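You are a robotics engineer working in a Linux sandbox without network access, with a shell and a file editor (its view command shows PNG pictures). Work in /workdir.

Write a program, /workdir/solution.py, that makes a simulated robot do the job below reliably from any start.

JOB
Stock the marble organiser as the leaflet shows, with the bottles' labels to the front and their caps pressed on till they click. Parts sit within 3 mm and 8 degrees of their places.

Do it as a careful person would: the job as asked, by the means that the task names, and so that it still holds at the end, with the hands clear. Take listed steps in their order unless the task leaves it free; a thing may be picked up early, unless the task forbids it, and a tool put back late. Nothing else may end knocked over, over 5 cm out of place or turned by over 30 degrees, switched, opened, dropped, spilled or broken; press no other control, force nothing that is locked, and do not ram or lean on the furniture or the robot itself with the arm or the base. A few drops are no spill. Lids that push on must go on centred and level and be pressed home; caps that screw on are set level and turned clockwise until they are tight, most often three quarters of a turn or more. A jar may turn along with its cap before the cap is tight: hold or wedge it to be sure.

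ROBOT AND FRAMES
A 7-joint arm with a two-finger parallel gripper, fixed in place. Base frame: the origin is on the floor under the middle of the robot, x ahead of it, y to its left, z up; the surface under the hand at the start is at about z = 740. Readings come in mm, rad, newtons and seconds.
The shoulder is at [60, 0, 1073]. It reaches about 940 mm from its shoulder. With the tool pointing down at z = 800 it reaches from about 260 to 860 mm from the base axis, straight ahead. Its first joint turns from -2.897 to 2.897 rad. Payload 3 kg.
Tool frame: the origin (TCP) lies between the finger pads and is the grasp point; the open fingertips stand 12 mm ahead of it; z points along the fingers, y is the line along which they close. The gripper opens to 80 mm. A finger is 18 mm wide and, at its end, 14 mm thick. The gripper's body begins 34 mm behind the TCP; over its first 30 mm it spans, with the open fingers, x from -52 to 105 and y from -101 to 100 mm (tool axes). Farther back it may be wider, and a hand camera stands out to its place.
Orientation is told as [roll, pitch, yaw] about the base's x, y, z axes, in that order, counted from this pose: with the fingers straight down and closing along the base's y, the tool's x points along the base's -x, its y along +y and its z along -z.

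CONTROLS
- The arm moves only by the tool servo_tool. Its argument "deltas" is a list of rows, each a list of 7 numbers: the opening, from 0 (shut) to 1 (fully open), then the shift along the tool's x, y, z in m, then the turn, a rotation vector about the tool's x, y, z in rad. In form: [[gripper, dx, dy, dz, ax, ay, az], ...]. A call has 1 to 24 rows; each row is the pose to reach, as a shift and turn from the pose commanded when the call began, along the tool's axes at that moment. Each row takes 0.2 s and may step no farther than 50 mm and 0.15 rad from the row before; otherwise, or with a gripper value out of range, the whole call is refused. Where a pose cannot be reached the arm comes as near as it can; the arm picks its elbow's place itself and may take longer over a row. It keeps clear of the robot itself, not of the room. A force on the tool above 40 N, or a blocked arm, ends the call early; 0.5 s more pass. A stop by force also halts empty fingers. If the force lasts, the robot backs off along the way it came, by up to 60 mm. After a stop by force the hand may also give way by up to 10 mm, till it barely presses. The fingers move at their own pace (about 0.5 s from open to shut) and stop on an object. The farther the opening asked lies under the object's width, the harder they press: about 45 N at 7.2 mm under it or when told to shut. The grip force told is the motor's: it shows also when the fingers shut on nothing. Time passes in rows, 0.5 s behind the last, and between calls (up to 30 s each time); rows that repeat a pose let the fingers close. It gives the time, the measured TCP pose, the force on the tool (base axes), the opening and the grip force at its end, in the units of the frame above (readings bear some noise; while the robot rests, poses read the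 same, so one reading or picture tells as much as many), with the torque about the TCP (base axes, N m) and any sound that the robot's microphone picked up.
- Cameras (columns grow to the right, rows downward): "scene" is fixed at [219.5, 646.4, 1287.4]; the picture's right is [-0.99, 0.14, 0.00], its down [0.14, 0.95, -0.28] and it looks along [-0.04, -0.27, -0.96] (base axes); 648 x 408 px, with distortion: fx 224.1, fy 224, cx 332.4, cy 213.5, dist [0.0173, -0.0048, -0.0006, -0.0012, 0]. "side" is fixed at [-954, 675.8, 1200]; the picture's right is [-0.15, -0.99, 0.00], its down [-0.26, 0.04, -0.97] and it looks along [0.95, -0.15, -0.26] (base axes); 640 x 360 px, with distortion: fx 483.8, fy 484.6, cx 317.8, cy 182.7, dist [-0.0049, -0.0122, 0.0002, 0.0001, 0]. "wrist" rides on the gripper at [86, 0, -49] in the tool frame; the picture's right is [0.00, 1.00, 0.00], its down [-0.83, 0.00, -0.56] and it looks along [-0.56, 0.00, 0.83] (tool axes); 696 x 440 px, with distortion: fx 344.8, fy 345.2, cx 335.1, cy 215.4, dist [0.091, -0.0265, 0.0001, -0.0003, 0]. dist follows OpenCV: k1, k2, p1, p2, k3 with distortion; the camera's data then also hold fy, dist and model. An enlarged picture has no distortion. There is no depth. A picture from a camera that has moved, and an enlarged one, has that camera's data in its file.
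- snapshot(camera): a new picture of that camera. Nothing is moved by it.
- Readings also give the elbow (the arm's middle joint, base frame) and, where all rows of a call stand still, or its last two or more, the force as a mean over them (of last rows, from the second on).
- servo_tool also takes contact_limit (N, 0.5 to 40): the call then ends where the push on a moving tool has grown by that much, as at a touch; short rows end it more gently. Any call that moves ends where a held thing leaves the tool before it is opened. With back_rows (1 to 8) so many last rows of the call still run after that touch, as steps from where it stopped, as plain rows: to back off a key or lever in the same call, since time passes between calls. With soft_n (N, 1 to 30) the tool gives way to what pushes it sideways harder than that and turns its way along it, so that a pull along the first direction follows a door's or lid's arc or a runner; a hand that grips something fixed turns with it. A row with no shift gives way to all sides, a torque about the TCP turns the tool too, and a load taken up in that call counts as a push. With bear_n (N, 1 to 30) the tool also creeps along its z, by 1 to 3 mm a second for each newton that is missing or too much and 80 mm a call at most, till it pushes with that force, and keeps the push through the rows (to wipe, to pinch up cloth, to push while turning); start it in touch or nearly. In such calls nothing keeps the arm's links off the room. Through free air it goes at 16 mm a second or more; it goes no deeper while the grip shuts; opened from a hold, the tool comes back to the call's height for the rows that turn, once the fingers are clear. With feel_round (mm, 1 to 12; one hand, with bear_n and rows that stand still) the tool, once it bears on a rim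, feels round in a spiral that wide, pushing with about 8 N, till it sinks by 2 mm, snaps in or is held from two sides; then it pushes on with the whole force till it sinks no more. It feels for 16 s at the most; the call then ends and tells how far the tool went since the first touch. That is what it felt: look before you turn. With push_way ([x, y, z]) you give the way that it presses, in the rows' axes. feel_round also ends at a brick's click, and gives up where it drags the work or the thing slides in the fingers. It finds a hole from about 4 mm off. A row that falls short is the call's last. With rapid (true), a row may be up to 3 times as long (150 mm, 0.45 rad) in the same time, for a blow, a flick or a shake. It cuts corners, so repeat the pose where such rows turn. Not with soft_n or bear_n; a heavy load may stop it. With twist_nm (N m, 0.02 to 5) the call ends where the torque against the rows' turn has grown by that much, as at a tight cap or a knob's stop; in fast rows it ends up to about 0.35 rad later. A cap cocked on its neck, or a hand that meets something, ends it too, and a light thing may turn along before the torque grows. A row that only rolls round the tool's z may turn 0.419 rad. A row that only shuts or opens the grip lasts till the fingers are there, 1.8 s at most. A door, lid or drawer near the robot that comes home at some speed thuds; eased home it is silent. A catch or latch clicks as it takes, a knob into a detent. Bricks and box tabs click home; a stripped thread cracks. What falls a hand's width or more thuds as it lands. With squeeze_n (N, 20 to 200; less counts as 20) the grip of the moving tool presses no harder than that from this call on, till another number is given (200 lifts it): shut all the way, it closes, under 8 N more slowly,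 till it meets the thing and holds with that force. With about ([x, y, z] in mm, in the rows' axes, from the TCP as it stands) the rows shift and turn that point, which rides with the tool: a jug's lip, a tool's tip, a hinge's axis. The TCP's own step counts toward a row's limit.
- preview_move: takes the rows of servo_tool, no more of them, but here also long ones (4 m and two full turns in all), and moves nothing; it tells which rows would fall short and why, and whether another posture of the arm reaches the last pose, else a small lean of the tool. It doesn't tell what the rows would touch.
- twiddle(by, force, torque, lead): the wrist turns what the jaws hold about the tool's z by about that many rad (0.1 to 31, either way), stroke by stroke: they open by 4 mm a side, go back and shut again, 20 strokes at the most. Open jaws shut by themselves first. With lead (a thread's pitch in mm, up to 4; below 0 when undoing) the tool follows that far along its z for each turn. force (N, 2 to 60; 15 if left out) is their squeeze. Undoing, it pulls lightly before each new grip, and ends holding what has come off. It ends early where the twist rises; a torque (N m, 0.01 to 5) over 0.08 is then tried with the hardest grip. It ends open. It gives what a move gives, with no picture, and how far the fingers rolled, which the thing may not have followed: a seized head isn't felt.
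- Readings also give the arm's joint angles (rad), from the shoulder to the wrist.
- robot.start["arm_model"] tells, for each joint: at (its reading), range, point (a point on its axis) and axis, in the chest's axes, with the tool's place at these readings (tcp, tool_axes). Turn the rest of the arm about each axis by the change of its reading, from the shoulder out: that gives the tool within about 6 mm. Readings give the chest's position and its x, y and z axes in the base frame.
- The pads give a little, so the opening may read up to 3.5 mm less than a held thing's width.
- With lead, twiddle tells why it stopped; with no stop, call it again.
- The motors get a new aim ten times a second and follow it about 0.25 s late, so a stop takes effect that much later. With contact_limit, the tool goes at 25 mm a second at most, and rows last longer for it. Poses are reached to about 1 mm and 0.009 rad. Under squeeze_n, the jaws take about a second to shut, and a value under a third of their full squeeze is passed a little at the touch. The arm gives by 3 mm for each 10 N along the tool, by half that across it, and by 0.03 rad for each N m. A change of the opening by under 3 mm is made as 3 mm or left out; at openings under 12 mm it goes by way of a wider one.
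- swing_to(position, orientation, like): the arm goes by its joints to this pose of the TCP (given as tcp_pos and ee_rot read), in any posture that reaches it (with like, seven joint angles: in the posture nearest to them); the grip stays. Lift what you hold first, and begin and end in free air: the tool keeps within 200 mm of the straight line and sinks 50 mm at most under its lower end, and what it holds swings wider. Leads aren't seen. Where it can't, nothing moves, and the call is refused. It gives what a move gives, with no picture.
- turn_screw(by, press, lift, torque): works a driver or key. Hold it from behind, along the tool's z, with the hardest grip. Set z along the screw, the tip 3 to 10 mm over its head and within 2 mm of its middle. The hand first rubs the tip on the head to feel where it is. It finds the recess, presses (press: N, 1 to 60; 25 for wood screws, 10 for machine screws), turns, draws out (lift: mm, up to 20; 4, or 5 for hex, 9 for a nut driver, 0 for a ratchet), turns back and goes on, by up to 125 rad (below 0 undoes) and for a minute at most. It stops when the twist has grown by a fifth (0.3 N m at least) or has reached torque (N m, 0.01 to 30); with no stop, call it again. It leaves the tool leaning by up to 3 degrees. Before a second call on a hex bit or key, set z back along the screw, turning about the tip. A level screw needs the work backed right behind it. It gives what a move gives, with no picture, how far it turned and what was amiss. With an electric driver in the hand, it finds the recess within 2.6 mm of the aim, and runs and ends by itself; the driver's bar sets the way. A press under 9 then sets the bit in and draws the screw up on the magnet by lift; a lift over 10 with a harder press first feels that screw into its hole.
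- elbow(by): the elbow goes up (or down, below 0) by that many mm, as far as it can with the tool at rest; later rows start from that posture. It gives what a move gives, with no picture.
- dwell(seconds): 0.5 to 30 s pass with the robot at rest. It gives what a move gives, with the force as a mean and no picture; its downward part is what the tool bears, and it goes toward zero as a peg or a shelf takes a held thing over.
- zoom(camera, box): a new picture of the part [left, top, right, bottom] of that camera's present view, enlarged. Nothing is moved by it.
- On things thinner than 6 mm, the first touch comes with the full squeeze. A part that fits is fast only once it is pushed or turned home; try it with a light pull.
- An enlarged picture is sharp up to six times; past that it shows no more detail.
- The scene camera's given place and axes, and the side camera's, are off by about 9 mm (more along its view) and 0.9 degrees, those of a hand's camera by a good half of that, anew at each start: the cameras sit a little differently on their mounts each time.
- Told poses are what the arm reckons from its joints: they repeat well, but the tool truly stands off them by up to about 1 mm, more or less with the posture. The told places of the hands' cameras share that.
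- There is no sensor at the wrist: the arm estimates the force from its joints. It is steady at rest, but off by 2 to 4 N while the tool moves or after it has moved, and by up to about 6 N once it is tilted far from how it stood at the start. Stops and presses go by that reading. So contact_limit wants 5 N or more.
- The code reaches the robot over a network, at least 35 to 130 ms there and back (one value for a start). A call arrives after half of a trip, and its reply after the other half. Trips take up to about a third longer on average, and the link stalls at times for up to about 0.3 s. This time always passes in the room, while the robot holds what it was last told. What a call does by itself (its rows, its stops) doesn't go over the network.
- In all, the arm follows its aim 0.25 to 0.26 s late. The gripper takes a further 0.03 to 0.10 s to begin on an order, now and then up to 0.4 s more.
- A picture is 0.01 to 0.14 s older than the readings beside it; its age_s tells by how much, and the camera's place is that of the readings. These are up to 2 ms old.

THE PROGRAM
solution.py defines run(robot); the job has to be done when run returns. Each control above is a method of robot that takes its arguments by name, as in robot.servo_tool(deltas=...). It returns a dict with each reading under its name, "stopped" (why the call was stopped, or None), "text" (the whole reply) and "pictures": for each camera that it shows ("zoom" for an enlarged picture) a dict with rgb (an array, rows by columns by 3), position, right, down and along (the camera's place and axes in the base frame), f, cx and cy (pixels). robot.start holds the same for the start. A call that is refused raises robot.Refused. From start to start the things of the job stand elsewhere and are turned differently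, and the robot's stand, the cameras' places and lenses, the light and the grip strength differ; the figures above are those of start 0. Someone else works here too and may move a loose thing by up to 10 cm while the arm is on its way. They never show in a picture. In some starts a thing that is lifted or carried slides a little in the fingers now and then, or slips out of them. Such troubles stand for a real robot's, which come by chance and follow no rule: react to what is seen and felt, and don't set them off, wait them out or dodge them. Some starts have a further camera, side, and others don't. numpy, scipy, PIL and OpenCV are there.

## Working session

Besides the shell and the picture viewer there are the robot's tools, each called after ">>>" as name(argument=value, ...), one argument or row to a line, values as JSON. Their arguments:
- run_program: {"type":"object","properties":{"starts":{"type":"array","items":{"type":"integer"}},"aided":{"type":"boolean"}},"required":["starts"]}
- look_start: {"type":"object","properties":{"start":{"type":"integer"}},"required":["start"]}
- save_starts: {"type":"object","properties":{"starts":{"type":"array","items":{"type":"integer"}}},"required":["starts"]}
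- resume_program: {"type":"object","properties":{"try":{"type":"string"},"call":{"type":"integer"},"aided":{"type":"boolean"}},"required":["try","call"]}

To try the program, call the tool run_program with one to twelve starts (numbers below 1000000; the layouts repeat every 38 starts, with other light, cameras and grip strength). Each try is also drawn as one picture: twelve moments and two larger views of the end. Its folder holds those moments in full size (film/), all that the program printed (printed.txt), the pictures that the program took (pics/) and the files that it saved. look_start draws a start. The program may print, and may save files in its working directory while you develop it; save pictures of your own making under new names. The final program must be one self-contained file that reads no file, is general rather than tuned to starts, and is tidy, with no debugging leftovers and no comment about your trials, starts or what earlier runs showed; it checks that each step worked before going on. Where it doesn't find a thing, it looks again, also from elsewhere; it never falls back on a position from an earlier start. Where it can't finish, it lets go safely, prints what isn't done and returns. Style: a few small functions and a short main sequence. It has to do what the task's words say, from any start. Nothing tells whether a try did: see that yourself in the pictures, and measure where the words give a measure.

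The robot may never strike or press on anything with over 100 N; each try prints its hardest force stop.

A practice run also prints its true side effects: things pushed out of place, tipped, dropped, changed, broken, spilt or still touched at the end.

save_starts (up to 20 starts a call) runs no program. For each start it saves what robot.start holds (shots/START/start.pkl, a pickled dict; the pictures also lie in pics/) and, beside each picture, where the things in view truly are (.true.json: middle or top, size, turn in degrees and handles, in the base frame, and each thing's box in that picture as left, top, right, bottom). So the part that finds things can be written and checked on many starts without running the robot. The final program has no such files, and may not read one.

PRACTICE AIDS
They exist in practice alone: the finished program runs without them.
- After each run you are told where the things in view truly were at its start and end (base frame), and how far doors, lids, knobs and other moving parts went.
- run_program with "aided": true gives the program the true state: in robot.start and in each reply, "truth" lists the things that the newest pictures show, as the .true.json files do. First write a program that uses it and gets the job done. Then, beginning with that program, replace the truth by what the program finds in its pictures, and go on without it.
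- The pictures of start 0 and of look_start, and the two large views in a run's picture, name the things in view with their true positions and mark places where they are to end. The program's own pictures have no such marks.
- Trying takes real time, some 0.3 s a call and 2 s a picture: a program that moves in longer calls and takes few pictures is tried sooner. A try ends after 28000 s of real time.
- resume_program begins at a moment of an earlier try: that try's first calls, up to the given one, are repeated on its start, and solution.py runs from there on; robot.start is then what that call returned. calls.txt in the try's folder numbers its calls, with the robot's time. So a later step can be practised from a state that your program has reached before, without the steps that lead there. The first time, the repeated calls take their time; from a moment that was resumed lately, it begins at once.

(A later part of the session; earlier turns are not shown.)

```bash
cd /workdir && cat src/d_see* src/e_kin*
```

```text
# ---------------------------------------------------------------- pictures

def sample(image, pixels, how=cv2.INTER_LINEAR):
    """Values of an image at a two-dimensional array of pixel places; zero outside it."""
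    return cv2.remap(image, pixels.astype(np.float32), None, how)


class View:
    """A picture with the place of its camera and the things of the hand that show in it."""

    def __init__(self, picture, fingers=(), mount=np.eye(4), bias=np.zeros(3)):
        self.told = shift(*(picture['position'] - bias))
        self.told[:3, :3] = Rotation.from_matrix(np.c_[picture['right'], picture['down'], picture['along']]).as_matrix()
        self.pose = self.told @ mount
        self.focal, self.middle = [picture['f'], picture.get('fy', picture['f'])], [picture['cx'], picture['cy']]
        self.lens = picture.get('dist', [0] * 5)
        self.image = np.float32(picture['rgb'] / 255) ** 2.2
        self.free = np.zeros(self.image.shape[:2], np.uint8)
        self.free[2:-2, 2:-2] = 1
        for block in fingers:
            self.paint(self.free, block, 0)

    def project(self, points):
        local = (points - self.pose[:3, 3]) @ self.pose[:3, :3]
        flat = local[..., :2] / np.maximum(local[..., 2:], 1)
        x, y = np.clip(flat[..., 0], -1.3, 1.3), np.clip(flat[..., 1], -1, 1)
        r2, (k1, k2, p1, p2) = x * x + y * y, self.lens[:4]
        radial = r2 * (k1 + k2 * r2) + 2 * (p1 * y + p2 * x)
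        return (flat + np.stack([x * radial + p2 * r2, y * radial + p1 * r2], -1)) * self.focal + self.middle

    def paint(self, mask, corners, value):
        corners = corners.reshape(-1, 3)
        if ((corners - self.pose[:3, 3]) @ self.pose[:3, 2]).max() > 1:
            hull = cv2.convexHull(np.int32(np.clip(self.project(corners), -30000, 30000).round()))
            cv2.fillConvexPoly(mask, hull, value)

    def takes_in(self, thing):
        at = self.project(apply(thing.pose, thing.corners))
        return (at.max(0) > 0).all() and (at.min(0) < self.free.shape[::-1]).all()

    def name_colours(self, grey):
        """Gives each pixel the number of its colour in COLOURS, counted from 1."""
        r, g, b = np.moveaxis(np.log(cv2.blur(self.image, (3, 3)) / grey + 0.02) / 2.2, 2, 0)
        hue, strength, light = np.degrees(np.arctan2(g - b, r - g)), np.hypot(r - g, g - b), (r + g + b) / 3
        self.colours = np.zeros_like(self.free)
        for number, (h0, h1, s0, s1, l0, l1) in enumerate(COLOURS.values(), 1):
            within = ((hue - h0) % 360 <= h1 - h0) & (s0 <= strength) & (strength < s1) & (l0 < light) & (light < l1)
            self.colours[within] = number

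    def shows(self, colour):
        return np.uint8(self.colours == 1 + list(COLOURS).index(colour))

    def covered(self, things):
        mask = np.zeros_like(self.free)
        for thing in things:
            for block in thing.blocks if thing.pose is not None else ():
                self.paint(mask, apply(thing.pose, block), 1)
        return mask

    def open_to(self, thing, others):
        """Mask of the picture where nothing is known to stand in front of a thing."""
        return self.free & ~self.covered(o for o in others if o is not thing and hides(o, thing, self.pose))


def hides(other, thing, camera):
    if other.pose is None or other.name == 'organiser':
        return False
    if thing.name == 'organiser' or other.pose[2, 3] > thing.pose[2, 3] + 25:
        return True
    return apart(other.pose, camera) < apart(thing.pose, camera) and thing.pose[2, 3] < other.pose[2, 3] + 25


def block_edges(block, eye, step):
    """Points along the edges of a convex block that show from eye, and the edges' directions."""
    low, high = block
    after = np.roll(block, -1, 1)
    facing = (np.cross(after[0] - low, high - low) * (eye - low)).sum(1) > 0
    top, side = facing | (eye[2] > high[0, 2]), facing != np.roll(facing, 1)
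    starts, ends = np.r_[high[top], low[facing], low[side]], np.r_[after[1][top], after[0][facing], high[side]]
    counts = np.ceil(norm(ends - starts, axis=1) / step).astype(int)
    edge = np.repeat(np.arange(len(counts)), counts)
    share = (np.arange(len(edge)) - (np.cumsum(counts) - counts)[edge] + 0.5) / counts[edge]
    return starts[edge] + share[:, None] * (ends - starts)[edge], unit(ends - starts)[edge]


def outline(view, thing, others):
    """The edge points of a thing (in its own frame) that a view shows, and their normals in the picture."""
    mask, eye, found = view.open_to(thing, others), apply(inv(thing.pose), view.pose[:3, 3]), []
    edges = [(*block_edges(block, eye, max(2.5, np.ptp(block[..., 1]) / 40)), block) for block in thing.blocks]
    if thing.marks is not None:
        points, ways, out = thing.marks
        facing = (unit(eye - points) * out).sum(1) > 0.25
        edges += [(points[facing], ways[facing], None)] * facing.any().item()
    for points, ways, block in edges[::-1]:
        at = view.project(apply(thing.pose, points))
        normals = unit(view.project(apply(thing.pose, points + 0.1 * ways)) - at)[:, ::-1] * [1, -1]
        across = at[:, None] + normals[:, None] * np.array([-3, 0, 3])[:, None]
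        keep = sample(mask, across, cv2.INTER_NEAREST).all(1)
        if 1.5 < thing.pose[2, 3] - TABLE < SLAB - 2 and thing.pose[2, 2] > 0.9:
            keep &= apply(thing.pose, points)[:, 2] > TABLE + SLAB + 1
        found.append((points[keep], normals[keep]))
        if block is not None:
            view.paint(mask, apply(thing.pose, block), 0)
    return [np.vstack(column) for column in zip(*found)]


def contrast(view, at, normals, offsets):
    """How sharply the colour changes at these offsets along each normal."""
    line = at[:, None] + np.r_[offsets[:2] - 1, offsets, offsets[-2:] + 1][:, None] * normals[:, None]
    colours = sum(sample(view.image, line + k * normals[:, None, ::-1] * [1, -1]) for k in (-1, 0, 1)) / 3
    level = uniform_filter1d(colours.mean(2, keepdims=True), 31, axis=1)[:, 2:-2]
    change = 110 * (colours[:, 4:] - colours[:, :-4]) / np.sqrt(level + 0.005)
    return np.sqrt((change ** 2).mean(2) + 3 * change.var(2))


def edge_pixels(sights, pose, mount_step):
    """Where the edge points fall for this pose of their thing and this step of the camera on its mount."""
    return np.vstack([view.project(apply(view.pose @ inv(view.pose @ nudge(mount_step)) @ pose, points))
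                      for view, points, _ in sights])


def search_step(strength, slopes, spread):
    """The step within about this spread that lays the most edge points on strong edges."""
    rows, middle = np.arange(len(slopes)), strength.shape[1] // 2
    best, random = np.zeros(len(spread)), np.random.default_rng(0)
    for scale in (1, 0.35, 0.12):
        steps = best + np.r_[[0 * best], random.uniform(-scale, scale, (1500, len(spread)))] * spread
        near = gaussian_filter1d(strength / (strength + 15), max(1, scale * middle / 10), axis=1)
        hits = np.clip(2 * steps @ slopes.T + middle + 0.5, 0, 2 * middle).astype(int)
        best = steps[near[rows, hits].sum(1).argmax()]
    return best


def settle_step(strength, slopes, spread, offsets):
    """The small step that pulls the edge points onto the edges next to them."""
    rows, step = np.arange(len(slopes)), np.zeros(len(spread))
    before, after = np.roll(strength, 1, 1), np.roll(strength, -1, 1)
    peaks = np.where((strength > before) & (strength >= after), strength ** 2 / (strength ** 2 + 200), 0)
    peaks[:, [0, -1]] = 0
    peaks *= strength / (strength.max(1, keepdims=True) + 1e-3)
    places = offsets + 0.25 * (after - before) / np.maximum(2 * strength - before - after, 1e-3)
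    for width in np.geomspace(offsets[-1] * 0.7, 0.8, 8):
        pull = peaks / (1 + ((places - (slopes @ step)[:, None]) / width) ** 2) ** 2
        nearest = pull.argmax(1)
        weighted = slopes.T * pull[rows, nearest]
        step = np.linalg.solve(weighted @ slopes + np.diag(4 / spread ** 2), weighted @ places[rows, nearest])
    return step


def align(thing, views, others, spread, widths=(0, 4, 3), pivot=None):
    """Moves a thing so that its edges lie on those in the views; returns the share of them that do.

    spread tells how far it may be off along and about the axes of pivot (else its own); six more terms
    free the camera on its mount. widths tells how many pixels far each pass looks; 0 searches the spread.
    """
    spread = np.r_[spread, np.zeros(12 - len(spread))]
    terms, pivot = np.flatnonzero(spread), thing.pose if pivot is None else pivot

    def moved(step):
        return pivot @ nudge(step[:6]) @ inv(pivot) @ thing.pose

    for width in widths:
        sights = [(view, *outline(view, thing, others)) for view in views if view.takes_in(thing)]
        sights = [sight for sight in sights if len(sight[1]) > 8]
        if not sights:
            return 0.0
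        at, normals = edge_pixels(sights, thing.pose, np.zeros(6)), np.vstack([sight[2] for sight in sights])
        slopes = np.array([((edge_pixels(sights, moved(step), step[6:]) - at) * normals).sum(1) * 1e4
                           for step in np.eye(12)[terms] * 1e-4]).T
        far = width or int(np.clip(np.percentile(abs(slopes) @ spread[terms], 80), 4, 70))
        offsets = np.arange(-far, far + 0.1, 0.5)
        strength = np.vstack([contrast(view, view.project(apply(thing.pose, points)), normal, offsets)
                              for view, points, normal in sights])
        step = np.zeros(12)
        step[terms] = (settle_step(strength, slopes, spread[terms], offsets) if width
                       else search_step(strength, slopes, spread[terms]))
        thing.pose = moved(step)
        for view in views:
            view.pose = view.pose @ nudge(step[6:])
    peak = strength[:, abs(offsets) <= 1].max(1)
    return np.sum((peak > 6) & (peak > 0.9 * strength.max(1))) / (len(peak) + 10)


def colour_share(thing, views, others):
    """The share of a thing's visible face that has its colour, and how many pixels of it are visible."""
    hits = total = 0
    for view in views:
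        mask = view.covered([thing]) & view.open_to(thing, others)
        hits, total = hits + np.count_nonzero(mask & view.shows(thing.colour)), total + np.count_nonzero(mask)
    return hits / (total + 1), total


def label_turn(bottle, views, others):
    """The turn about its axis that brings a bottle's -y to the middle of its label."""
    angles = np.radians(np.arange(-180, 180, 2))
    normals = np.c_[np.sin(angles), -np.cos(angles), 0 * angles]
    points = apply(bottle.pose, 14 * normals[:, None] + np.outer(np.arange(22, 42, 2), [0, 0, 1]))
    paper, weight = np.zeros((2, len(angles)))
    for view in views:
        sight, pixels = view.pose[:3, 3] - points, view.project(points)
        facing = (unit(sight) * (normals @ bottle.pose[:3, :3].T)[:, None]).sum(2) - 0.15
        worth = sample(view.open_to(bottle, others), pixels) * facing.clip(0) * (300 / norm(sight, axis=2)) ** 2
        paper += (worth * (1 - 2 * sample(np.float32(view.shows(bottle.colour)), pixels))).sum(1)
        weight += worth.sum(1)
    fit = np.clip((LABEL / 2 - abs(wrap(angles - angles[:, None]))) / 0.25, -1, 1) @ (paper / (weight + 1))
    return angles[fit.argmax()]


# ---------------------------------------------------------------- finding things

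CELL = 3.0
GRID = np.dstack(np.meshgrid(np.arange(-700, 700, CELL), np.arange(-215, 520, CELL), 0.0))


def table_grey(views, frame):
    spots = apply(frame, GRID[10:170:6, 50:-50:6])
    return np.median(np.vstack([sample(v.image, v.project(spots))[sample(v.free, v.project(spots)) > 0]
                                for v in views]), axis=0)


def organiser_guess(view, organiser):
    """The best match in a view for the slab with its dark recesses: its score and its pose."""
    step = 4.0
    plane = np.dstack(np.meshgrid(np.arange(-300, 1100, step), np.arange(-1000, 1000, step), TABLE + SLAB))
    grey = sample(np.sqrt(view.image.mean(2)) * view.free, view.project(plane))
    matches = []
    for yaw in np.radians(np.arange(-180, 180, 3)):
        window, pattern = np.zeros((2, 111, 111), np.float32)
        for image, block, value in [(window, box(368, 236, 0, 0), 1), (pattern, organiser.blocks[0], 1),
                                    *((pattern, rim, 0) for rim in organiser.blocks[1:])]:
            cv2.fillConvexPoly(image, np.int32((apply(turn(z=yaw), block[0])[:, :2] / step + 55).round()), value)
        n = window.sum()
        pattern = (pattern - pattern.sum() / n) * window
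        variance = cv2.filter2D(grey ** 2, -1, window) - cv2.filter2D(grey, -1, window) ** 2 / n
        score = cv2.filter2D(grey, -1, pattern) / np.sqrt((pattern ** 2).sum() * (variance.clip(0) + n * 4e-4))
        matches.append((score.max(), standing(*plane.reshape(-1, 3)[score.argmax(), :2], TABLE, yaw)))
    return max(matches, key=lambda match: match[0])


def colour_map(thing, heights, views, others, frame):
    """For each cell of GRID: how well the views agree that the space over it has the thing's colour."""
    votes, voters = np.zeros((2, len(heights), *GRID.shape[:2]), np.float32)
    for view in views:
        unexplained = view.free & ~view.covered(o for o in others if o is not thing and o.grip)
        marks = cv2.merge([view.shows(thing.colour) & unexplained, unexplained])
        for k, height in enumerate(heights):
            pixels = view.project(apply(frame, GRID[::4, ::4] + [1.5 * CELL, 1.5 * CELL, height]))
            pixels = cv2.resize(np.float32(pixels), None, fx=4, fy=4)[:GRID.shape[0], :GRID.shape[1]]
            seen = sample(marks, pixels, cv2.INTER_NEAREST)
            votes[k] += seen[..., 0]
            voters[k] += seen[..., 1]
    return ((votes / (voters + 0.7)) ** 2).mean(0)


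def footprint_kernel(corners):
    """A kernel that rewards colour within a footprint and punishes it in a band around."""
    half = int(abs(corners).max() / CELL) + 5
    inside = np.zeros((2 * half + 1,) * 2, np.uint8)
    cv2.fillConvexPoly(inside, cv2.convexHull(np.int32((corners / CELL + half).round())), 1)
    band = cv2.dilate(inside, np.ones((9, 9))) - cv2.dilate(inside, np.ones((3, 3)))
    return np.float32(inside / inside.sum() - 0.7 * band / band.sum())


def candidates(thing, views, others, frame):
    """Likely poses of a thing on the table, by its colour and footprint, the likeliest first."""
    body, turns = thing.blocks[0], np.radians([0] if thing.round else np.arange(0, 180, 6))
    if thing.name == 'leaflet':
        body, turns = box(405, 60, 5, 40, y=45), np.radians(np.arange(-40, 41, 4))
    heights = np.interp([0.2, 0.5, 0.8], [0, 1], [body[..., 2].min(), body[..., 2].max()])
    agreement = colour_map(thing, heights, views, others, frame)
    scores = np.array([cv2.filter2D(agreement, -1, footprint_kernel(apply(turn(z=yaw), body.reshape(-1, 3))[:, :2]))
                       for yaw in turns])
    for other in others:
        if other is not thing and other.pose is not None and (thing.name, other.name) != ('card', 'stand'):
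            cells = apply(inv(other.pose) @ frame, GRID)
            scores[:, ((cells > other.corners.min(0) - 4) & (cells < other.corners.max(0) + 4))[..., :2].all(2)] = -1
    while scores.max() > 0.06:
        k, row, column = np.unravel_index(scores.argmax(), scores.shape)
        yield frame @ standing(*GRID[row, column, :2], 4 * (thing.name == 'card'), turns[k])
        scores[:, norm(GRID - GRID[row, column], axis=2) < 25] = -1


def spot(thing, views, others, frame):
    """Sets a thing's pose to the candidate that fits the views best, or to None if none fits."""
    best, best_pose, far = 0.45, None, 25 if thing.name == 'leaflet' else 6
    for pose in islice(candidates(thing, views, others, frame), 6):
        trial = replace(thing, pose=pose, marks=None if thing.labelled else thing.marks)
        support = align(trial, views, others, [far, far, 0, 0, 0, 0 if thing.round else 0.12], (0, 0, 4, 3))
        if support > best and colour_share(trial, views, others)[0] > 0.2:
            best, best_pose = support, trial.pose
        if best > 0.7:
            break
    thing.pose = best_pose
    return best


# ---------------------------------------------------------------- the arm's geometry

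SHOULDER = np.array([60.0, 0, 1073])
UPPER_ARM, FOREARM, WRIST = np.array([82.5, 0, 316]), np.array([-82.5, 0, 384]), np.array([-88, 0, 206.9])
LINKS = [(SHOULDER, 2), ((), 1), ((), 2), (UPPER_ARM, 1), (FOREARM, 2), ((), 1), (WRIST, 2)]
REACH = 716.0


def link_poses(joints):
    """The poses of the seven links for each of a stack of postures; the last link's is the tool's."""
    poses = [np.eye(4)]
    for (offset, axis), angles in zip(LINKS, joints.T):
        link = np.tile(shift(*offset), (len(angles), 1, 1))
        link[:, :3, :3] = Rotation.from_rotvec(np.outer(angles, np.eye(3)[axis])).as_matrix()
        poses.append(poses[-1] @ link)
    return np.array(poses[1:])


def flat_posture(poses):
    """Joint angles, as if the arm lay in one upright plane, and the wrist's place from the shoulder."""
    a, b, along = norm(UPPER_ARM), norm(FOREARM), poses[:, :3, 2]
    flange = poses[:, :3, 3] - WRIST[2] * along - SHOULDER
    across = unit(np.cross(flange, along))
    wrist = flange + WRIST[0] * np.cross(along, across)
    d = norm(wrist, axis=1)
    lean = -np.arccos(np.clip((a * a + d * d - b * b) / (2 * a * d), -1, 1)) - np.arcsin(UPPER_ARM[0] / a)
    bend = np.arccos(np.clip((d * d - a * a - b * b) / (2 * a * b), -1, 1))
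    bend += np.arcsin(UPPER_ARM[0] / a) - np.arcsin(FOREARM[0] / b)
    pitch = np.arccos((wrist * along).sum(1) / d) - lean - bend
    spin = wrap(np.arctan2((across * poses[:, :3, 0]).sum(1), (across * poses[:, :3, 1]).sum(1)), -np.pi / 4)
    base = np.arctan2(wrist[:, 1], wrist[:, 0])
    return np.c_[base, lean + np.arccos(wrist[:, 2] / d), 0 * d, bend, 0 * d, pitch, spin], wrist


def posture(poses):
    """The joint angles next to the flat posture that reach each pose."""
    joints = flat_posture(poses)[0]
    for _ in range(12):
        links = link_poses(joints)
        axes = np.array([link[:, :3, axis] for link, (_, axis) in zip(links, LINKS)])
        slopes = np.dstack([np.cross(axes, links[-1, :, :3, 3] - links[:, :, :3, 3]) / 300, axes]).transpose(1, 2, 0)
        miss = np.c_[(poses - links[-1])[:, :3, 3] / 300, rotvec(poses @ inv(links[-1]))]
        joints += np.clip((np.linalg.pinv(slopes, 0.01) @ miss[..., None])[..., 0], -0.25, 0.25)
    return joints


def in_reach(poses):
    joints, wrist = flat_posture(poses)
    d = norm(wrist, axis=1)
    return ((d < REACH) & (d > 225) & (norm(wrist[:, :2], axis=1) > 130) & (abs(joints[:, 0]) < 2.7)
            & (joints[:, 5] > -0.3) & (abs(joints[:, 6] + np.pi / 4) < 2.7))


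# ---------------------------------------------------------------- clearance

def finger_blocks(opening, extra=0.0):
    return [box(18 + 2 * extra, width + 2 * extra, low, high + extra, y=side * (opening + width) / 2)
            for side in (-1, 1) for width, low, high in ((14.5, -8, 12), (20, -18, -8), (26, -34, -18))]


def skin(blocks, step=7.0):
    """Points spread over the faces of some blocks."""
    points = []
    for low, high in blocks:
        counts = np.ceil(norm(np.roll(low, -1, 0) - low, axis=1) / step).astype(int)
        low, high = (np.vstack([np.linspace(a, b, n, endpoint=False)
                                for a, b, n in zip(ring, np.roll(ring, -1, 0), counts)]) for ring in (low, high))
        points.append(np.linspace(low, high, 2 + int(norm(high[0] - low[0]) / step)).reshape(-1, 3))
        points += [np.linspace(ring, ring.mean(0), 4)[1:3].reshape(-1, 3) for ring in (low, high)]
    return np.vstack(points)


HAND = np.r_[skin([box(40, 202, -46, -34), box(14, 202, -34, -34), box(24, 40, -60, -44, x=-41), box(40, 30, -84, -46, x=91)]),
             skin([box(64, 202, -108, -60), box(76, 30, -90, -60, x=38), drum(180, -145, -108)], 20)]


def hand_points(opening):
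    return np.r_[HAND, skin(finger_blocks(opening), 5)]


class Relief:
    """Height maps of some things, with the things widened by each of three margins."""
    CELL, MARGINS = 1.5, (2, 6, 14)

    def __init__(self, things):
        slices = []
        for thing in things:
            for block in thing.blocks if thing.pose is not None else ():
                rings = np.linspace(*apply(thing.pose, block), 20 if thing.name == 'leaflet' else 2)
                slices += [np.r_[pair] for pair in zip(rings, rings[1:])]
        heights = np.zeros((1600, 1600), np.float32)
        for corners in sorted(slices, key=lambda c: c[:, 2].max()):
            cv2.fillConvexPoly(heights, cv2.convexHull(self.cells(corners)), corners[:, 2].max())
        self.maps = [cv2.dilate(heights, cv2.getStructuringElement(cv2.MORPH_ELLIPSE, (2 * n + 1,) * 2))
                     for n in (round(margin / self.CELL) for margin in self.MARGINS)]

    def cells(self, points):
        return np.int32(np.clip(points[..., :2] / self.CELL + [500.5, 800.5], 0, 1599))

    def room(self, poses, points):
        """For each margin and each tool pose: how far these points and the wrist stay above the things."""
        wrist = flat_posture(poses)[1][:, None] + SHOULDER + drum(170, -80, -80)[0]
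        points = np.concatenate([apply(poses, points), wrist], 1)
        cells = self.cells(points)
        room = np.array([(points[..., 2] - level[cells[..., 1], cells[..., 0]]).min(1) for level in self.maps])
        return np.where(points[..., 2].min(1) > TABLE + 1.5, room, -99)


def raised(poses, by):
    return shift(z=by) @ poses


def hand_costs(poses, opening, relief):
    """What it costs to bring the hand straight down to each pose: more the tighter, infinite if it can't be."""
    costs = np.full(poses.shape[:-2], np.inf)
    poses, flat = poses.reshape(-1, 4, 4), costs.reshape(-1)
    for batch in np.array_split(np.flatnonzero(in_reach(poses) & in_reach(raised(poses, HOVER))), 6):
        if len(batch):
            room = relief.room(poses[batch], hand_points(opening))
            flat[batch] = (np.where(room[0] < 2, np.inf, 0) + 2 * np.clip(1 - room[1] / 6, 0, 1) + 0.6 * (room[2] < 12)
                           + 0.05 * abs(flat_posture(poses[batch])[0][:, 6]))
    return costs


def route(start, end, points, relief, middle):
    """Poses between which the arm can swing with these points of the hand well clear of the things."""
    options = []
    for via, level in product(([], [middle]), range(760, 1150, 25)):
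        stops = np.array([raised(pose, max(0, level - pose[2, 3])) for pose in [start, *via, end]])
        joints = posture(stops)
        path = link_poses(np.vstack([np.linspace(a, b, 60) for a, b in zip(joints, joints[1:])]))[-1]
        room = min(relief.room(path, points)[2].min(), apply(path, points)[..., 2].min() - TABLE)
        options.append((in_reach(stops).all(), min(room, 22), -len(options), stops))
        if options[-1][:2] == (True, 22):
            break
    return max(options)[-1]
```

```bash
cd /workdir && cat src/f_plan* src/g_arm*
```

```text
# ---------------------------------------------------------------- choosing a grip

HOVER = 60.0
PARKING = 7.0     # what it costs to park a part and take it anew


@dataclass
class Plan:
    grasp: np.ndarray       # the tool in the part's frame, as it takes the part
    opening: float
    hold: np.ndarray        # the same once the fingers have shut on the part
    target: np.ndarray      # where the part goes in its host's frame; None to park it for a better grip


def holds(part):
    """Tool poses on a part by heading and variant, and what each variant costs."""
    length = np.ptp(part.corners[:, 0])
    variants = [(pitch, grip, x) for pitch in np.radians(np.arange(-45, 46, 7.5)) for grip in enumerate(part.grip[1:])
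                for x in ({0, 7 * np.sign(pitch) * (abs(pitch) > 0.5)} if part.round
                          else np.array([0, -0.22, 0.22, -0.44, 0.44]) * (length - 10))]
    poses = np.array([shift(x, 0, height) @ turn(y=pitch) @ DOWN for pitch, (_, height), x in variants])
    costs = np.array([4 * abs(pitch) + 8 * pitch ** 2 + rank + abs(x) / (2 if part.round else 20)
                      for pitch, (rank, _), x in variants])
    return np.array([turn(z=yaw) @ poses for yaw in np.radians(np.arange(0, 360, 15 if part.round else 180))]), costs


def pick_costs(part, grasps, opening, around):
    costs = hand_costs(part.pose @ grasps, opening, around)
    fine = np.isfinite(costs)
    if fine.any():
        costs[fine] += np.where(Relief([part]).room(part.pose @ grasps[fine], hand_points(opening))[0] < 1, np.inf, 0)
    return costs


def seat(part):
    """The pose, in its host's frame, in which a part is let go."""
    return shift(*part.place) @ shift(z=7 + 25 * part.lean) @ turn(x=part.lean) @ shift(z=-7)


def choose(part, around):
    """The cheapest way to take a part; a carton in a tight spot may be taken askew and parked first."""
    poses, costs = holds(part)
    drops = hand_costs(part.host.pose @ seat(part) @ poses, part.grip[0] + 7, around) + costs
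    best, plan = np.inf, None
    for roll in np.radians([0] if part.round or part.name == 'card' else [0, -8, 8, -16, 16, -24, 24]):
        opening = min(80, part.grip[0] + 16 + 45 * abs(roll))
        grasps, held = (shift(y=6 * r, z=abs(r) * part.grip[0] / 2) @ turn(x=r) @ poses for r in (roll, roll / 2))
        ways = [(PARKING + 15 * abs(roll), None)] * (part.name != 'card')
        ways += [(np.roll(drops, -k, 0), seat(part) @ turn(z=2 * np.pi * k / len(poses)))
                 for k in range(0 if roll else 1 if part.labelled or part.name == 'card' else len(poses))]
        picks = pick_costs(part, grasps, opening, around) + costs
        for extra, target in ways:
            at = np.unravel_index((picks + extra).argmin(), picks.shape)
            if (picks + extra)[at] < best:
                best, plan = (picks + extra)[at], Plan(grasps[at], opening, held[at], target)
        if best < PARKING:
            break
    return plan


def free_spots(part, around, frame):
    """Places on the table with room all round, well within reach; the roomiest first."""
    spots, size = apply(frame, GRID[15:150:5, 60:-60:5].reshape(-1, 3)), norm(part.corners[:, :2], axis=1).max()
    cells, radius = around.cells(spots), norm(spots[:, :2] - SHOULDER[:2], axis=1)
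    room = cv2.distanceTransform(np.uint8(around.maps[0] == 0), cv2.DIST_L2, 5)[cells[:, 1], cells[:, 0]] * around.CELL
    usable = (room > size + 5) & (apply(inv(frame), spots)[:, 1] > size - 180) & (radius > 370) & (radius < 730)
    score = np.where(usable, np.minimum(room - size, 70) - 0.04 * norm(spots - part.pose[:3, 3], axis=1), -np.inf)
    while np.isfinite(score.max()):
        yield spots[score.argmax()]
        score[norm(spots - spots[score.argmax()], axis=1) < 70] = -np.inf


def parking(part, hold, around, frame):
    """A free place on the table where the hand can set down a held part without turning the wrist much."""
    spots = list(islice(free_spots(part, around, frame), 6)) or [(*part.pose[:2, 3], TABLE)]
    targets = np.array([standing(*spot, yaw) for spot in spots for yaw in np.radians(np.arange(0, 360, 20))])
    spins = flat_posture(np.r_[[part.pose], targets] @ inv(hold))[0][:, 6]
    costs = abs(spins[1:] - spins[0]) + np.linspace(0, 1.5, len(targets))
    return targets[(hand_costs(targets @ inv(hold), part.grip[0] + 7, around) + costs).argmin()]


# ---------------------------------------------------------------- the arm

class Mishap(Exception):
    """A step did not work out."""


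class Arm:
    """Moves the tool to poses in the base frame and keeps the latest readings."""

    def __init__(self, robot):
        self.robot, self.heard, self.mount, self.bias = robot, '', np.eye(4), np.zeros(3)
        self.read(robot.start)
        self.aim, self.opening = self.pose, 80.0

    def read(self, reply):
        self.pose = shift(*reply['tcp_pos'])
        self.pose[:3, :3] = Rotation.from_euler('xyz', reply['ee_rot']).as_matrix() @ DOWN[:3, :3]
        self.gap, self.stopped = reply['finger_gap'], reply['stopped']
        self.gripping = self.gap > 1 and reply['finger_force'] > 8
        self.heard += str(reply.get('heard') or '')

    def servo(self, steps, **limits):
        """Runs rows and keeps track of the commanded pose; after a touch that lies on the rows' line."""
        rows = np.c_[np.full(len(steps), self.opening / 80), steps[:, :3] / 1000, steps[:, 3:]]
        self.read(self.robot.servo_tool(deltas=rows.tolist(), **limits))
        way, went = steps[-1, :3], (inv(self.aim) @ self.pose)[:3, 3]
        self.aim = self.aim @ nudge(steps[-1] * (went @ way / (way @ way + 1e-9) if self.stopped else 1))
        if 'measured' in str(self.stopped) or norm((self.aim - self.pose)[:3, 3]) > 6:
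            self.aim = self.pose

    def line(self, target, pace=40.0, **limits):
        """Goes straight to a pose in rows of at most pace mm; tells whether it got there without a stop."""
        way = np.r_[(inv(self.aim) @ target)[:3, 3], rotvec(inv(self.aim) @ target)]
        count = int(np.clip(np.ceil(max(norm(way[:3]) / pace, norm(way[3:]) / 0.1)), 1, 24))
        self.servo(np.outer(np.arange(1, count + 1) / count, way), **limits)
        return not self.stopped and norm((target - self.pose)[:3, 3]) < 4

    def swing(self, target, halvings=2):
        """Goes to a pose by the joints; a way that is refused is tried in halves."""
        joints = posture(np.array([self.aim, target]))
        try:
            self.read(self.robot.swing_to(
                position=target[:3, 3].tolist(), like=joints[1].tolist(),
                orientation=Rotation.from_matrix((target @ DOWN)[:3, :3]).as_euler('xyz').tolist()))
        except self.robot.Refused as refusal:
            if not halvings:
                raise Mishap(refusal) from None
            halfway = link_poses(joints.mean(0, keepdims=True))[-1, 0]
            return self.swing(halfway, halvings - 1) and self.swing(target, halvings - 1)
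        self.aim = self.pose if self.stopped else target
        return not self.stopped

    def grip(self, opening):
        self.opening = float(np.clip(opening, 0, 80))
        self.servo(np.zeros((1, 6)), squeeze_n=20)

    def view(self):
        picture = self.robot.snapshot(camera='wrist')['pictures']['wrist']
        view = View(picture, [apply(self.pose, block) for block in finger_blocks(self.gap, 1.5)], self.mount, self.bias)
        view.tool = self.pose
        return view
```

```bash
cd /workdir && cat src/h_job*
```

```text
# ---------------------------------------------------------------- looking

# Where the tool stands for a survey, in the organiser's frame, and which way the camera faces (degrees).
SURVEY = [(0, -130, 90), (-330, -120, 90), (-200, -40, 180), (-200, 230, 180), (-330, 280, 270), (-300, 40, 0),
          (0, 230, 270), (300, 40, 180), (330, 280, 270), (200, 230, 0), (200, -40, 0), (330, -120, 90)]


class Bench:
    """What is known of the things on the table, and the arm that works among them."""

    def __init__(self, robot):
        self.robot, self.arm = robot, Arm(robot)
        self.organiser, self.leaflet, self.stand, self.parts = furnish()
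        self.things = [self.organiser, self.leaflet, self.stand, *self.parts]
        self.done, self.surveys = set(), 0
        self.grey = self.held = self.hold = None

    @property
    def loose(self):
        return [part for part in self.parts if part not in self.done]

    def relief(self, without=None):
        return Relief([thing for thing in self.things if thing not in (without, self.held)])

    def look(self):
        view = self.arm.view()
        if self.grey is not None:
            view.name_colours(self.grey)
        if self.held:
            self.held.pose = self.arm.pose @ self.hold
        return view

    def travel(self, target):
        """Takes the hand, with what it holds, up, across and down to a pose."""
        arm, points = self.arm, hand_points(self.arm.gap)
        if self.held:
            points = np.r_[points, apply(self.hold, skin(self.held.blocks))]
        middle = self.organiser.pose @ standing(0, -20, 120, np.pi / 2) @ DOWN
        first, *stops = route(arm.aim, target, points, self.relief(), middle)
        there = (first[2, 3] < arm.aim[2, 3] + 1 or arm.line(first)) and all(arm.swing(stop) for stop in stops)
        if not (there and (stops[-1][2, 3] < target[2, 3] + 1 or arm.line(target, 20))):
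            raise Mishap(f'stopped on the way ({arm.stopped})')

    def look_from(self, x, y, z, heading):
        """A view with the open hand upright at or near this place of the organiser's frame."""
        if self.arm.gap < 75:
            self.arm.grip(80)
        pose = self.organiser.pose @ standing(x, y, z, np.radians(heading)) @ DOWN
        out = pose[:2, 3] - SHOULDER[:2]
        pose[:2, 3] = SHOULDER[:2] + unit(out) * np.clip(norm(out), 340, 760)
        poses = np.array([raised(pose, up) @ turn(z=yaw) for up in range(0, 240, 30) for yaw in (0, -0.3, 0.3, -0.6, 0.6)])
        self.travel(poses[(in_reach(poses) & (self.relief().room(poses, hand_points(80))[2] > 25)).argmax()])
        return self.look()

    def look_at(self, pose, headings, height):
        x, y, z = (inv(self.organiser.pose) @ pose)[:3, 3]
        back = 0.68 * (height + 49) - 86
        return [self.look_from(x - back * np.cos(np.radians(h)), y - back * np.sin(np.radians(h)), z + height, h)
                for h in headings]

    def survey(self):
        """Views of the whole table, each time from other places."""
        self.surveys += 1
        spread, height, swivel = [(1, 305, 0), (1.15, 240, 25), (0.85, 270, -25)][(self.surveys - 1) % 3]
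        return [self.look_from(x * spread, y, height, heading + swivel) for x, y, heading in SURVEY]


def find_organiser(bench):
    """Finds the organiser roughly in the scene camera's picture, else by sweeping the hand's camera round."""
    arm = bench.arm
    arm.line(raised(arm.aim, max(0, 1045 - arm.aim[2, 3])))
    guesses = [organiser_guess(View(bench.robot.snapshot(camera='scene')['pictures']['scene']), bench.organiser)]
    for bearing in (0, -0.6, 0.6, 1.2, -1.2):
        if guesses[-1][0] > 0.6:
            break
        arm.swing(shift(*SHOULDER[:2]) @ turn(z=bearing) @ shift(400, 0, 1045) @ DOWN)
        guesses.append(organiser_guess(arm.view(), bench.organiser))
    bench.organiser.pose = max(guesses, key=lambda guess: guess[0])[1]


def calibrate(bench, views):
    """Fits the organiser's pose and the way the hand's camera sits on its mount to the slab's edges."""
    spread = [8, 8, 0, 0, 0, 0.02, 6, 6, 6, 0.015, 0.015, 0.015]
    support = align(bench.organiser, views, bench.things, spread, (12, 8, 4, 3))
    if support < 0.6:
        raise Mishap('the organiser was not found')
    bench.arm.mount = inv(views[0].told) @ views[0].pose


def take_stock(bench):
    """Surveys the table and finds everything on it."""
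    views = bench.survey()
    slopes = np.vstack([np.c_[view.tool[:3, :3], np.eye(3)[:, :2]] for view in views])
    bench.arm.bias[:2] = np.linalg.lstsq(slopes, np.hstack([(v.told - v.tool)[:3, 3] for v in views]), rcond=None)[0][3:]
    for view in views:
        view.pose = view.told = shift(*-bench.arm.bias) @ view.told
    align(bench.organiser, views[:1], [], [25, 25, 0, 0, 0, 0.06], (0, 0, 4))
    calibrate(bench, views)
    bench.grey = table_grey(views, bench.organiser.pose)
    for view in views:
        view.name_colours(bench.grey)
    locate(bench, [bench.leaflet, *bench.parts], views)
    close = [bench.look_from(x, y, 135, h) for x, y, h in ((-50, 0, 0), (0, -20, 90), (50, 0, 180), (0, 20, 270))]
    calibrate(bench, views + close)
    if any(part.pose is None for part in bench.parts):
        locate(bench, [part for part in bench.parts if part.pose is None], views + bench.survey())


def face(bench, part, views):
    """Turns a bottle's pose so that its -y is the middle of its label."""
    if part.labelled:
        part.pose = part.pose @ turn(z=label_turn(part, views, bench.things))
        align(part, views, bench.things, [1, 1, 0, 0, 0, 0.25], (0, 4, 3))


def locate(bench, things, views):
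    """Looks for some things in these views, the big ones first; those not found are left without a pose."""
    for thing in things:
        thing.pose = None
    for thing in sorted(things, key=lambda t: (t.closure, t.name == 'card', -np.ptp(t.corners, axis=0)[:2].prod())):
        spot(thing, views, bench.things, bench.organiser.pose)
        if thing.pose is not None:
            face(bench, thing, views)
            if thing.name == 'card':
                bench.stand.pose = raised(thing.pose, -4)


def strays(bench, view):
    """The loose parts that this view should show but that are not where they were."""
    missing = []
    for part in bench.loose:
        if part.pose is not None and part.name != 'card' and view.takes_in(part):
            share, seen = colour_share(part, [view], bench.things)
            if seen > 400 and share < 0.35 and align(replace(part), [view], [], [2, 2, 0, 0, 0, 0]) < 0.35:
                missing.append(part)
    return missing


def sits(bench, part, views):
    """Measures a part at its place; tells whether it sits there well within the tolerance."""
    guess, part.pose = part.pose, part.goal @ turn(z=yaw_of(inv(part.goal) @ part.pose))
    face(bench, part, views)
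    spin = 0 if part.round else 0.03
    if align(part, views, bench.things, [1.5, 1.5, 1, 0.02, 0.02, spin], (6, 4, 3)) < 0.55:
        part.pose = guess
        if align(part, views, bench.things, [4, 4, 7, 0.1, 0.12, 2 * spin], (0, 0, 5, 3)) < 0.45:
            return False
    off, middle = inv(part.goal) @ part.pose, [0, 0, part.height / 2]
    askew = abs(yaw_of(off)) if part.labelled else 0
    return norm(apply(off, middle) - middle) < 2.8 and tilt_of(off) < 0.1 and askew < 0.09


def in_place(bench, part):
    return sits(bench, part, bench.look_at(raised(part.goal, part.height / 2), (55, 125), 110))


def search(bench, lost):
    """Looks round the place where a part last was; failing that, over the whole table."""
    if lost.pose is not None:
        views = bench.look_at(shift(*lost.pose[:2, 3], TABLE), (0, 90, 180, 270), 230)
        missing = {part for view in views for part in strays(bench, view)}
        if lost not in missing and apart(lost.pose, lost.goal) < 15:
            return sits(bench, lost, views)
        locate(bench, [part for part in bench.loose if part is lost or part in missing], views)
    if any(part.pose is None for part in bench.loose):
        locate(bench, bench.loose, bench.survey())


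# ---------------------------------------------------------------- handling

TRIES = 7
SEATED = 4.5    # a part that bears no higher than this above its target has gone in


def take(bench, part, plan):
    """Comes over a part, makes sure of where it is, grips it and lifts it."""
    arm, spread = bench.arm, np.array([2, 2, 0.1, 0, 0, 0 if part.round else 0.03])
    arm.grip(plan.opening)
    bench.travel(raised(part.pose @ plan.grasp, HOVER))
    views = [bench.look()]
    if align(part, views, bench.things, 2 * spread) < 0.4 or strays(bench, views[0]):
        raise Mishap('things have moved')
    if not arm.line(part.pose @ plan.grasp, 5, contact_limit=7):
        raise Mishap('the fingers met something')
    views.append(bench.look())
    if align(part, views, bench.things, spread, (6, 3, 3)) < 0.35:
        raise Mishap('it has moved')
    arm.grip(0)
    if not max(1, part.grip[0] - 4) < arm.gap < plan.opening - 12:
        raise Mishap(f'the fingers closed to {arm.gap} mm')
    bench.held, bench.hold = part, lined_up(part, plan, inv(arm.pose) @ part.pose)
    if not arm.line(raised(arm.aim, HOVER), 12):
        raise Mishap(f'stopped while lifting ({arm.stopped})')


def lined_up(part, plan, seen):
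    """The part's pose in the hand once the fingers have centred and squared it."""
    hold = inv(plan.hold)
    hold[[0, 2], 3] += (seen - inv(plan.grasp))[[0, 2], 3]
    return hold @ turn(z=yaw_of(plan.grasp @ seen) * part.round)


def sink(bench, target, feel=False):
    """Lowers the held part along its own axis till it bears; returns how far above the target it stays."""
    arm, hold, part = bench.arm, bench.hold, bench.held

    def lower(height, pace, **limits):
        return arm.line(target @ shift(z=height) @ inv(hold), pace, **limits)

    if lower(30, 10):
        target = shift(*((arm.aim - arm.pose) @ hold)[:2, 3]) @ target
        if lower(15, 5, contact_limit=7):
            lower(0 if part.lean else -3, 1.5, contact_limit=9 if part.round else 6)
    if feel and arm.gripping and (inv(target) @ arm.pose @ hold)[2, 3] > SEATED:
        arm.servo(np.zeros((3, 6)), bear_n=8, feel_round=4, push_way=(-hold[:3, 2]).tolist())
    if not arm.gripping:
        raise Mishap('it slipped out')
    return (inv(target) @ arm.pose @ hold)[2, 3]


def set_in(bench, part, plan):
    """Carries the held part over its place, sights that place, sets the part in and lets go."""
    arm, host = bench.arm, replace(part.host)
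    others = [thing for thing in bench.things if thing is not part.host]
    bench.travel(raised(host.pose @ plan.target @ inv(bench.hold), 45))
    for feel in (False, True):
        if align(host, [bench.look()], others, [3, 3, 0.3, 0, 0, 0 if part.closure else 0.01], (6, 4, 3)) < 0.4:
            raise Mishap('its place is not to be seen')
        target = host.pose @ plan.target
        if sink(bench, target, feel) < SEATED:
            return let_go(bench)
        arm.line(raised(arm.aim, 15), 5)
        arm.line(raised(target @ inv(bench.hold), 45), 10)
    raise Mishap('it does not go in')


def park(bench):
    """Sets the held part down on the table, the card in its stand, and lets go."""
    part = bench.held
    part.pose = bench.arm.pose @ bench.hold
    if part.name == 'card':
        target = raised(bench.stand.pose, 4) @ turn(z=np.pi * (abs(yaw_of(inv(bench.stand.pose) @ part.pose)) > 1.6))
    else:
        target = parking(part, bench.hold, bench.relief(), bench.organiser.pose)
    bench.travel(raised(target @ inv(bench.hold), 45))
    sink(bench, target, feel=part.name == 'card')
    let_go(bench)


def let_go(bench):
    arm, part = bench.arm, bench.held
    part.pose, bench.held = arm.pose @ bench.hold, None
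    arm.grip(arm.gap + 8)
    arm.line(shift(*HOVER * part.pose[:3, 2]) @ arm.aim, 10)


def press(bench, part):
    """Presses on a cap or lid with the shut fingers; tells whether it is home, by its click or its height."""
    arm, click = bench.arm, part.name == 'cap'
    top = shift(*part.pose[:2, 3], part.goal[2, 3] + part.height + 13)
    poses = np.array([top @ turn(z=yaw) @ DOWN for yaw in np.radians(np.arange(0, 360, 15))])
    pose = poses[hand_costs(raised(poses, 6), 0, bench.relief(part)).argmin()]
    arm.grip(0)
    bench.travel(raised(pose, 35))
    for force in (25, 40) if click else (15, 30):
        arm.line(raised(pose, 7), 6, contact_limit=7)
        arm.line(raised(pose, -8 - 0.6 * force), 2.5, contact_limit=force)
        level = abs(arm.pose[2, 3] - pose[2, 3])
        arm.line(raised(pose, 35), 10)
        if level < 1.2 or (click and 'snap' in arm.heard):
            return True
    return False


def recover(bench, part):
    """Empties the hand after a mishap and lifts it clear."""
    arm = bench.arm
    try:
        if bench.held and arm.gripping:
            return park(bench)
    except Mishap:
        if arm.gripping:
            arm.line(raised(arm.aim, TABLE - (arm.aim @ bench.hold)[2, 3]), 5, contact_limit=6)
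            return let_go(bench)
    if bench.held:
        bench.held, pose = None, arm.pose @ bench.hold
        part.pose = standing(*pose[:2, 3], part.goal[2, 3] if apart(pose, part.goal) < 15 else TABLE, yaw_of(pose))
    arm.grip(max(arm.gap, part.grip[0]) + 10)
    arm.line(raised(arm.aim, HOVER), 10)


def transfer(bench, part):
    """Takes a part to its place, or parks it for a better grip; tells whether it is in its place."""
    if part.pose is None:
        raise Mishap('it is not to be seen')
    plan = choose(part, bench.relief(part))
    if plan is None:
        raise Mishap('there is no room to grip it')
    bench.arm.heard = ''
    take(bench, part, plan)
    if plan.target is None:
        park(bench)
        return False
    set_in(bench, part, plan)
    return (not part.closure or press(bench, part)) and in_place(bench, part)


def stock(bench, part):
    """Brings one part to its place, looking for it anew after each try that falls short."""
    bench.done.discard(part)
    for attempt in range(TRIES):
        try:
            if attempt or part.pose is None:
                search(bench, part)
            if transfer(bench, part):
                return bench.done.add(part)
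        except Mishap as mishap:
            print(f'{part.name}: {mishap}')
            recover(bench, part)


def close_up(bench, closure):
    """Makes a closure one thing with its host, and sets that anew if it has turned or shifted."""
    host = closure.host
    host.blocks = host.blocks + [block + closure.place for block in closure.blocks]
    host.marks, closure.pose = host.marks if host.labelled else None, None
    if not in_place(bench, host):
        stock(bench, host)


def inspect(bench):
    """Looks over the stocked organiser and sets anew what has been disturbed."""
    views = bench.look_at(bench.organiser.pose, (50, 90, 130), 200)
    for part in bench.parts:
        if part in bench.done and not part.closure and not (sits(bench, part, views) or in_place(bench, part)):
            stock(bench, part)


def run(robot):
    bench = Bench(robot)
    try:
        find_organiser(bench)
        take_stock(bench)
        for part in bench.parts:
            if not part.closure or part.host in bench.done:
                stock(bench, part)
            if part.closure and part in bench.done:
                close_up(bench, part)
        inspect(bench)
    except (Mishap, robot.Refused) as mishap:
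        print(f'Giving up: {mishap}')
        if bench.held:
            recover(bench, bench.held)
    left = [part.name for part in bench.loose]
    print('Not done: ' + ', '.join(left) if left else 'The organiser is stocked.')
```

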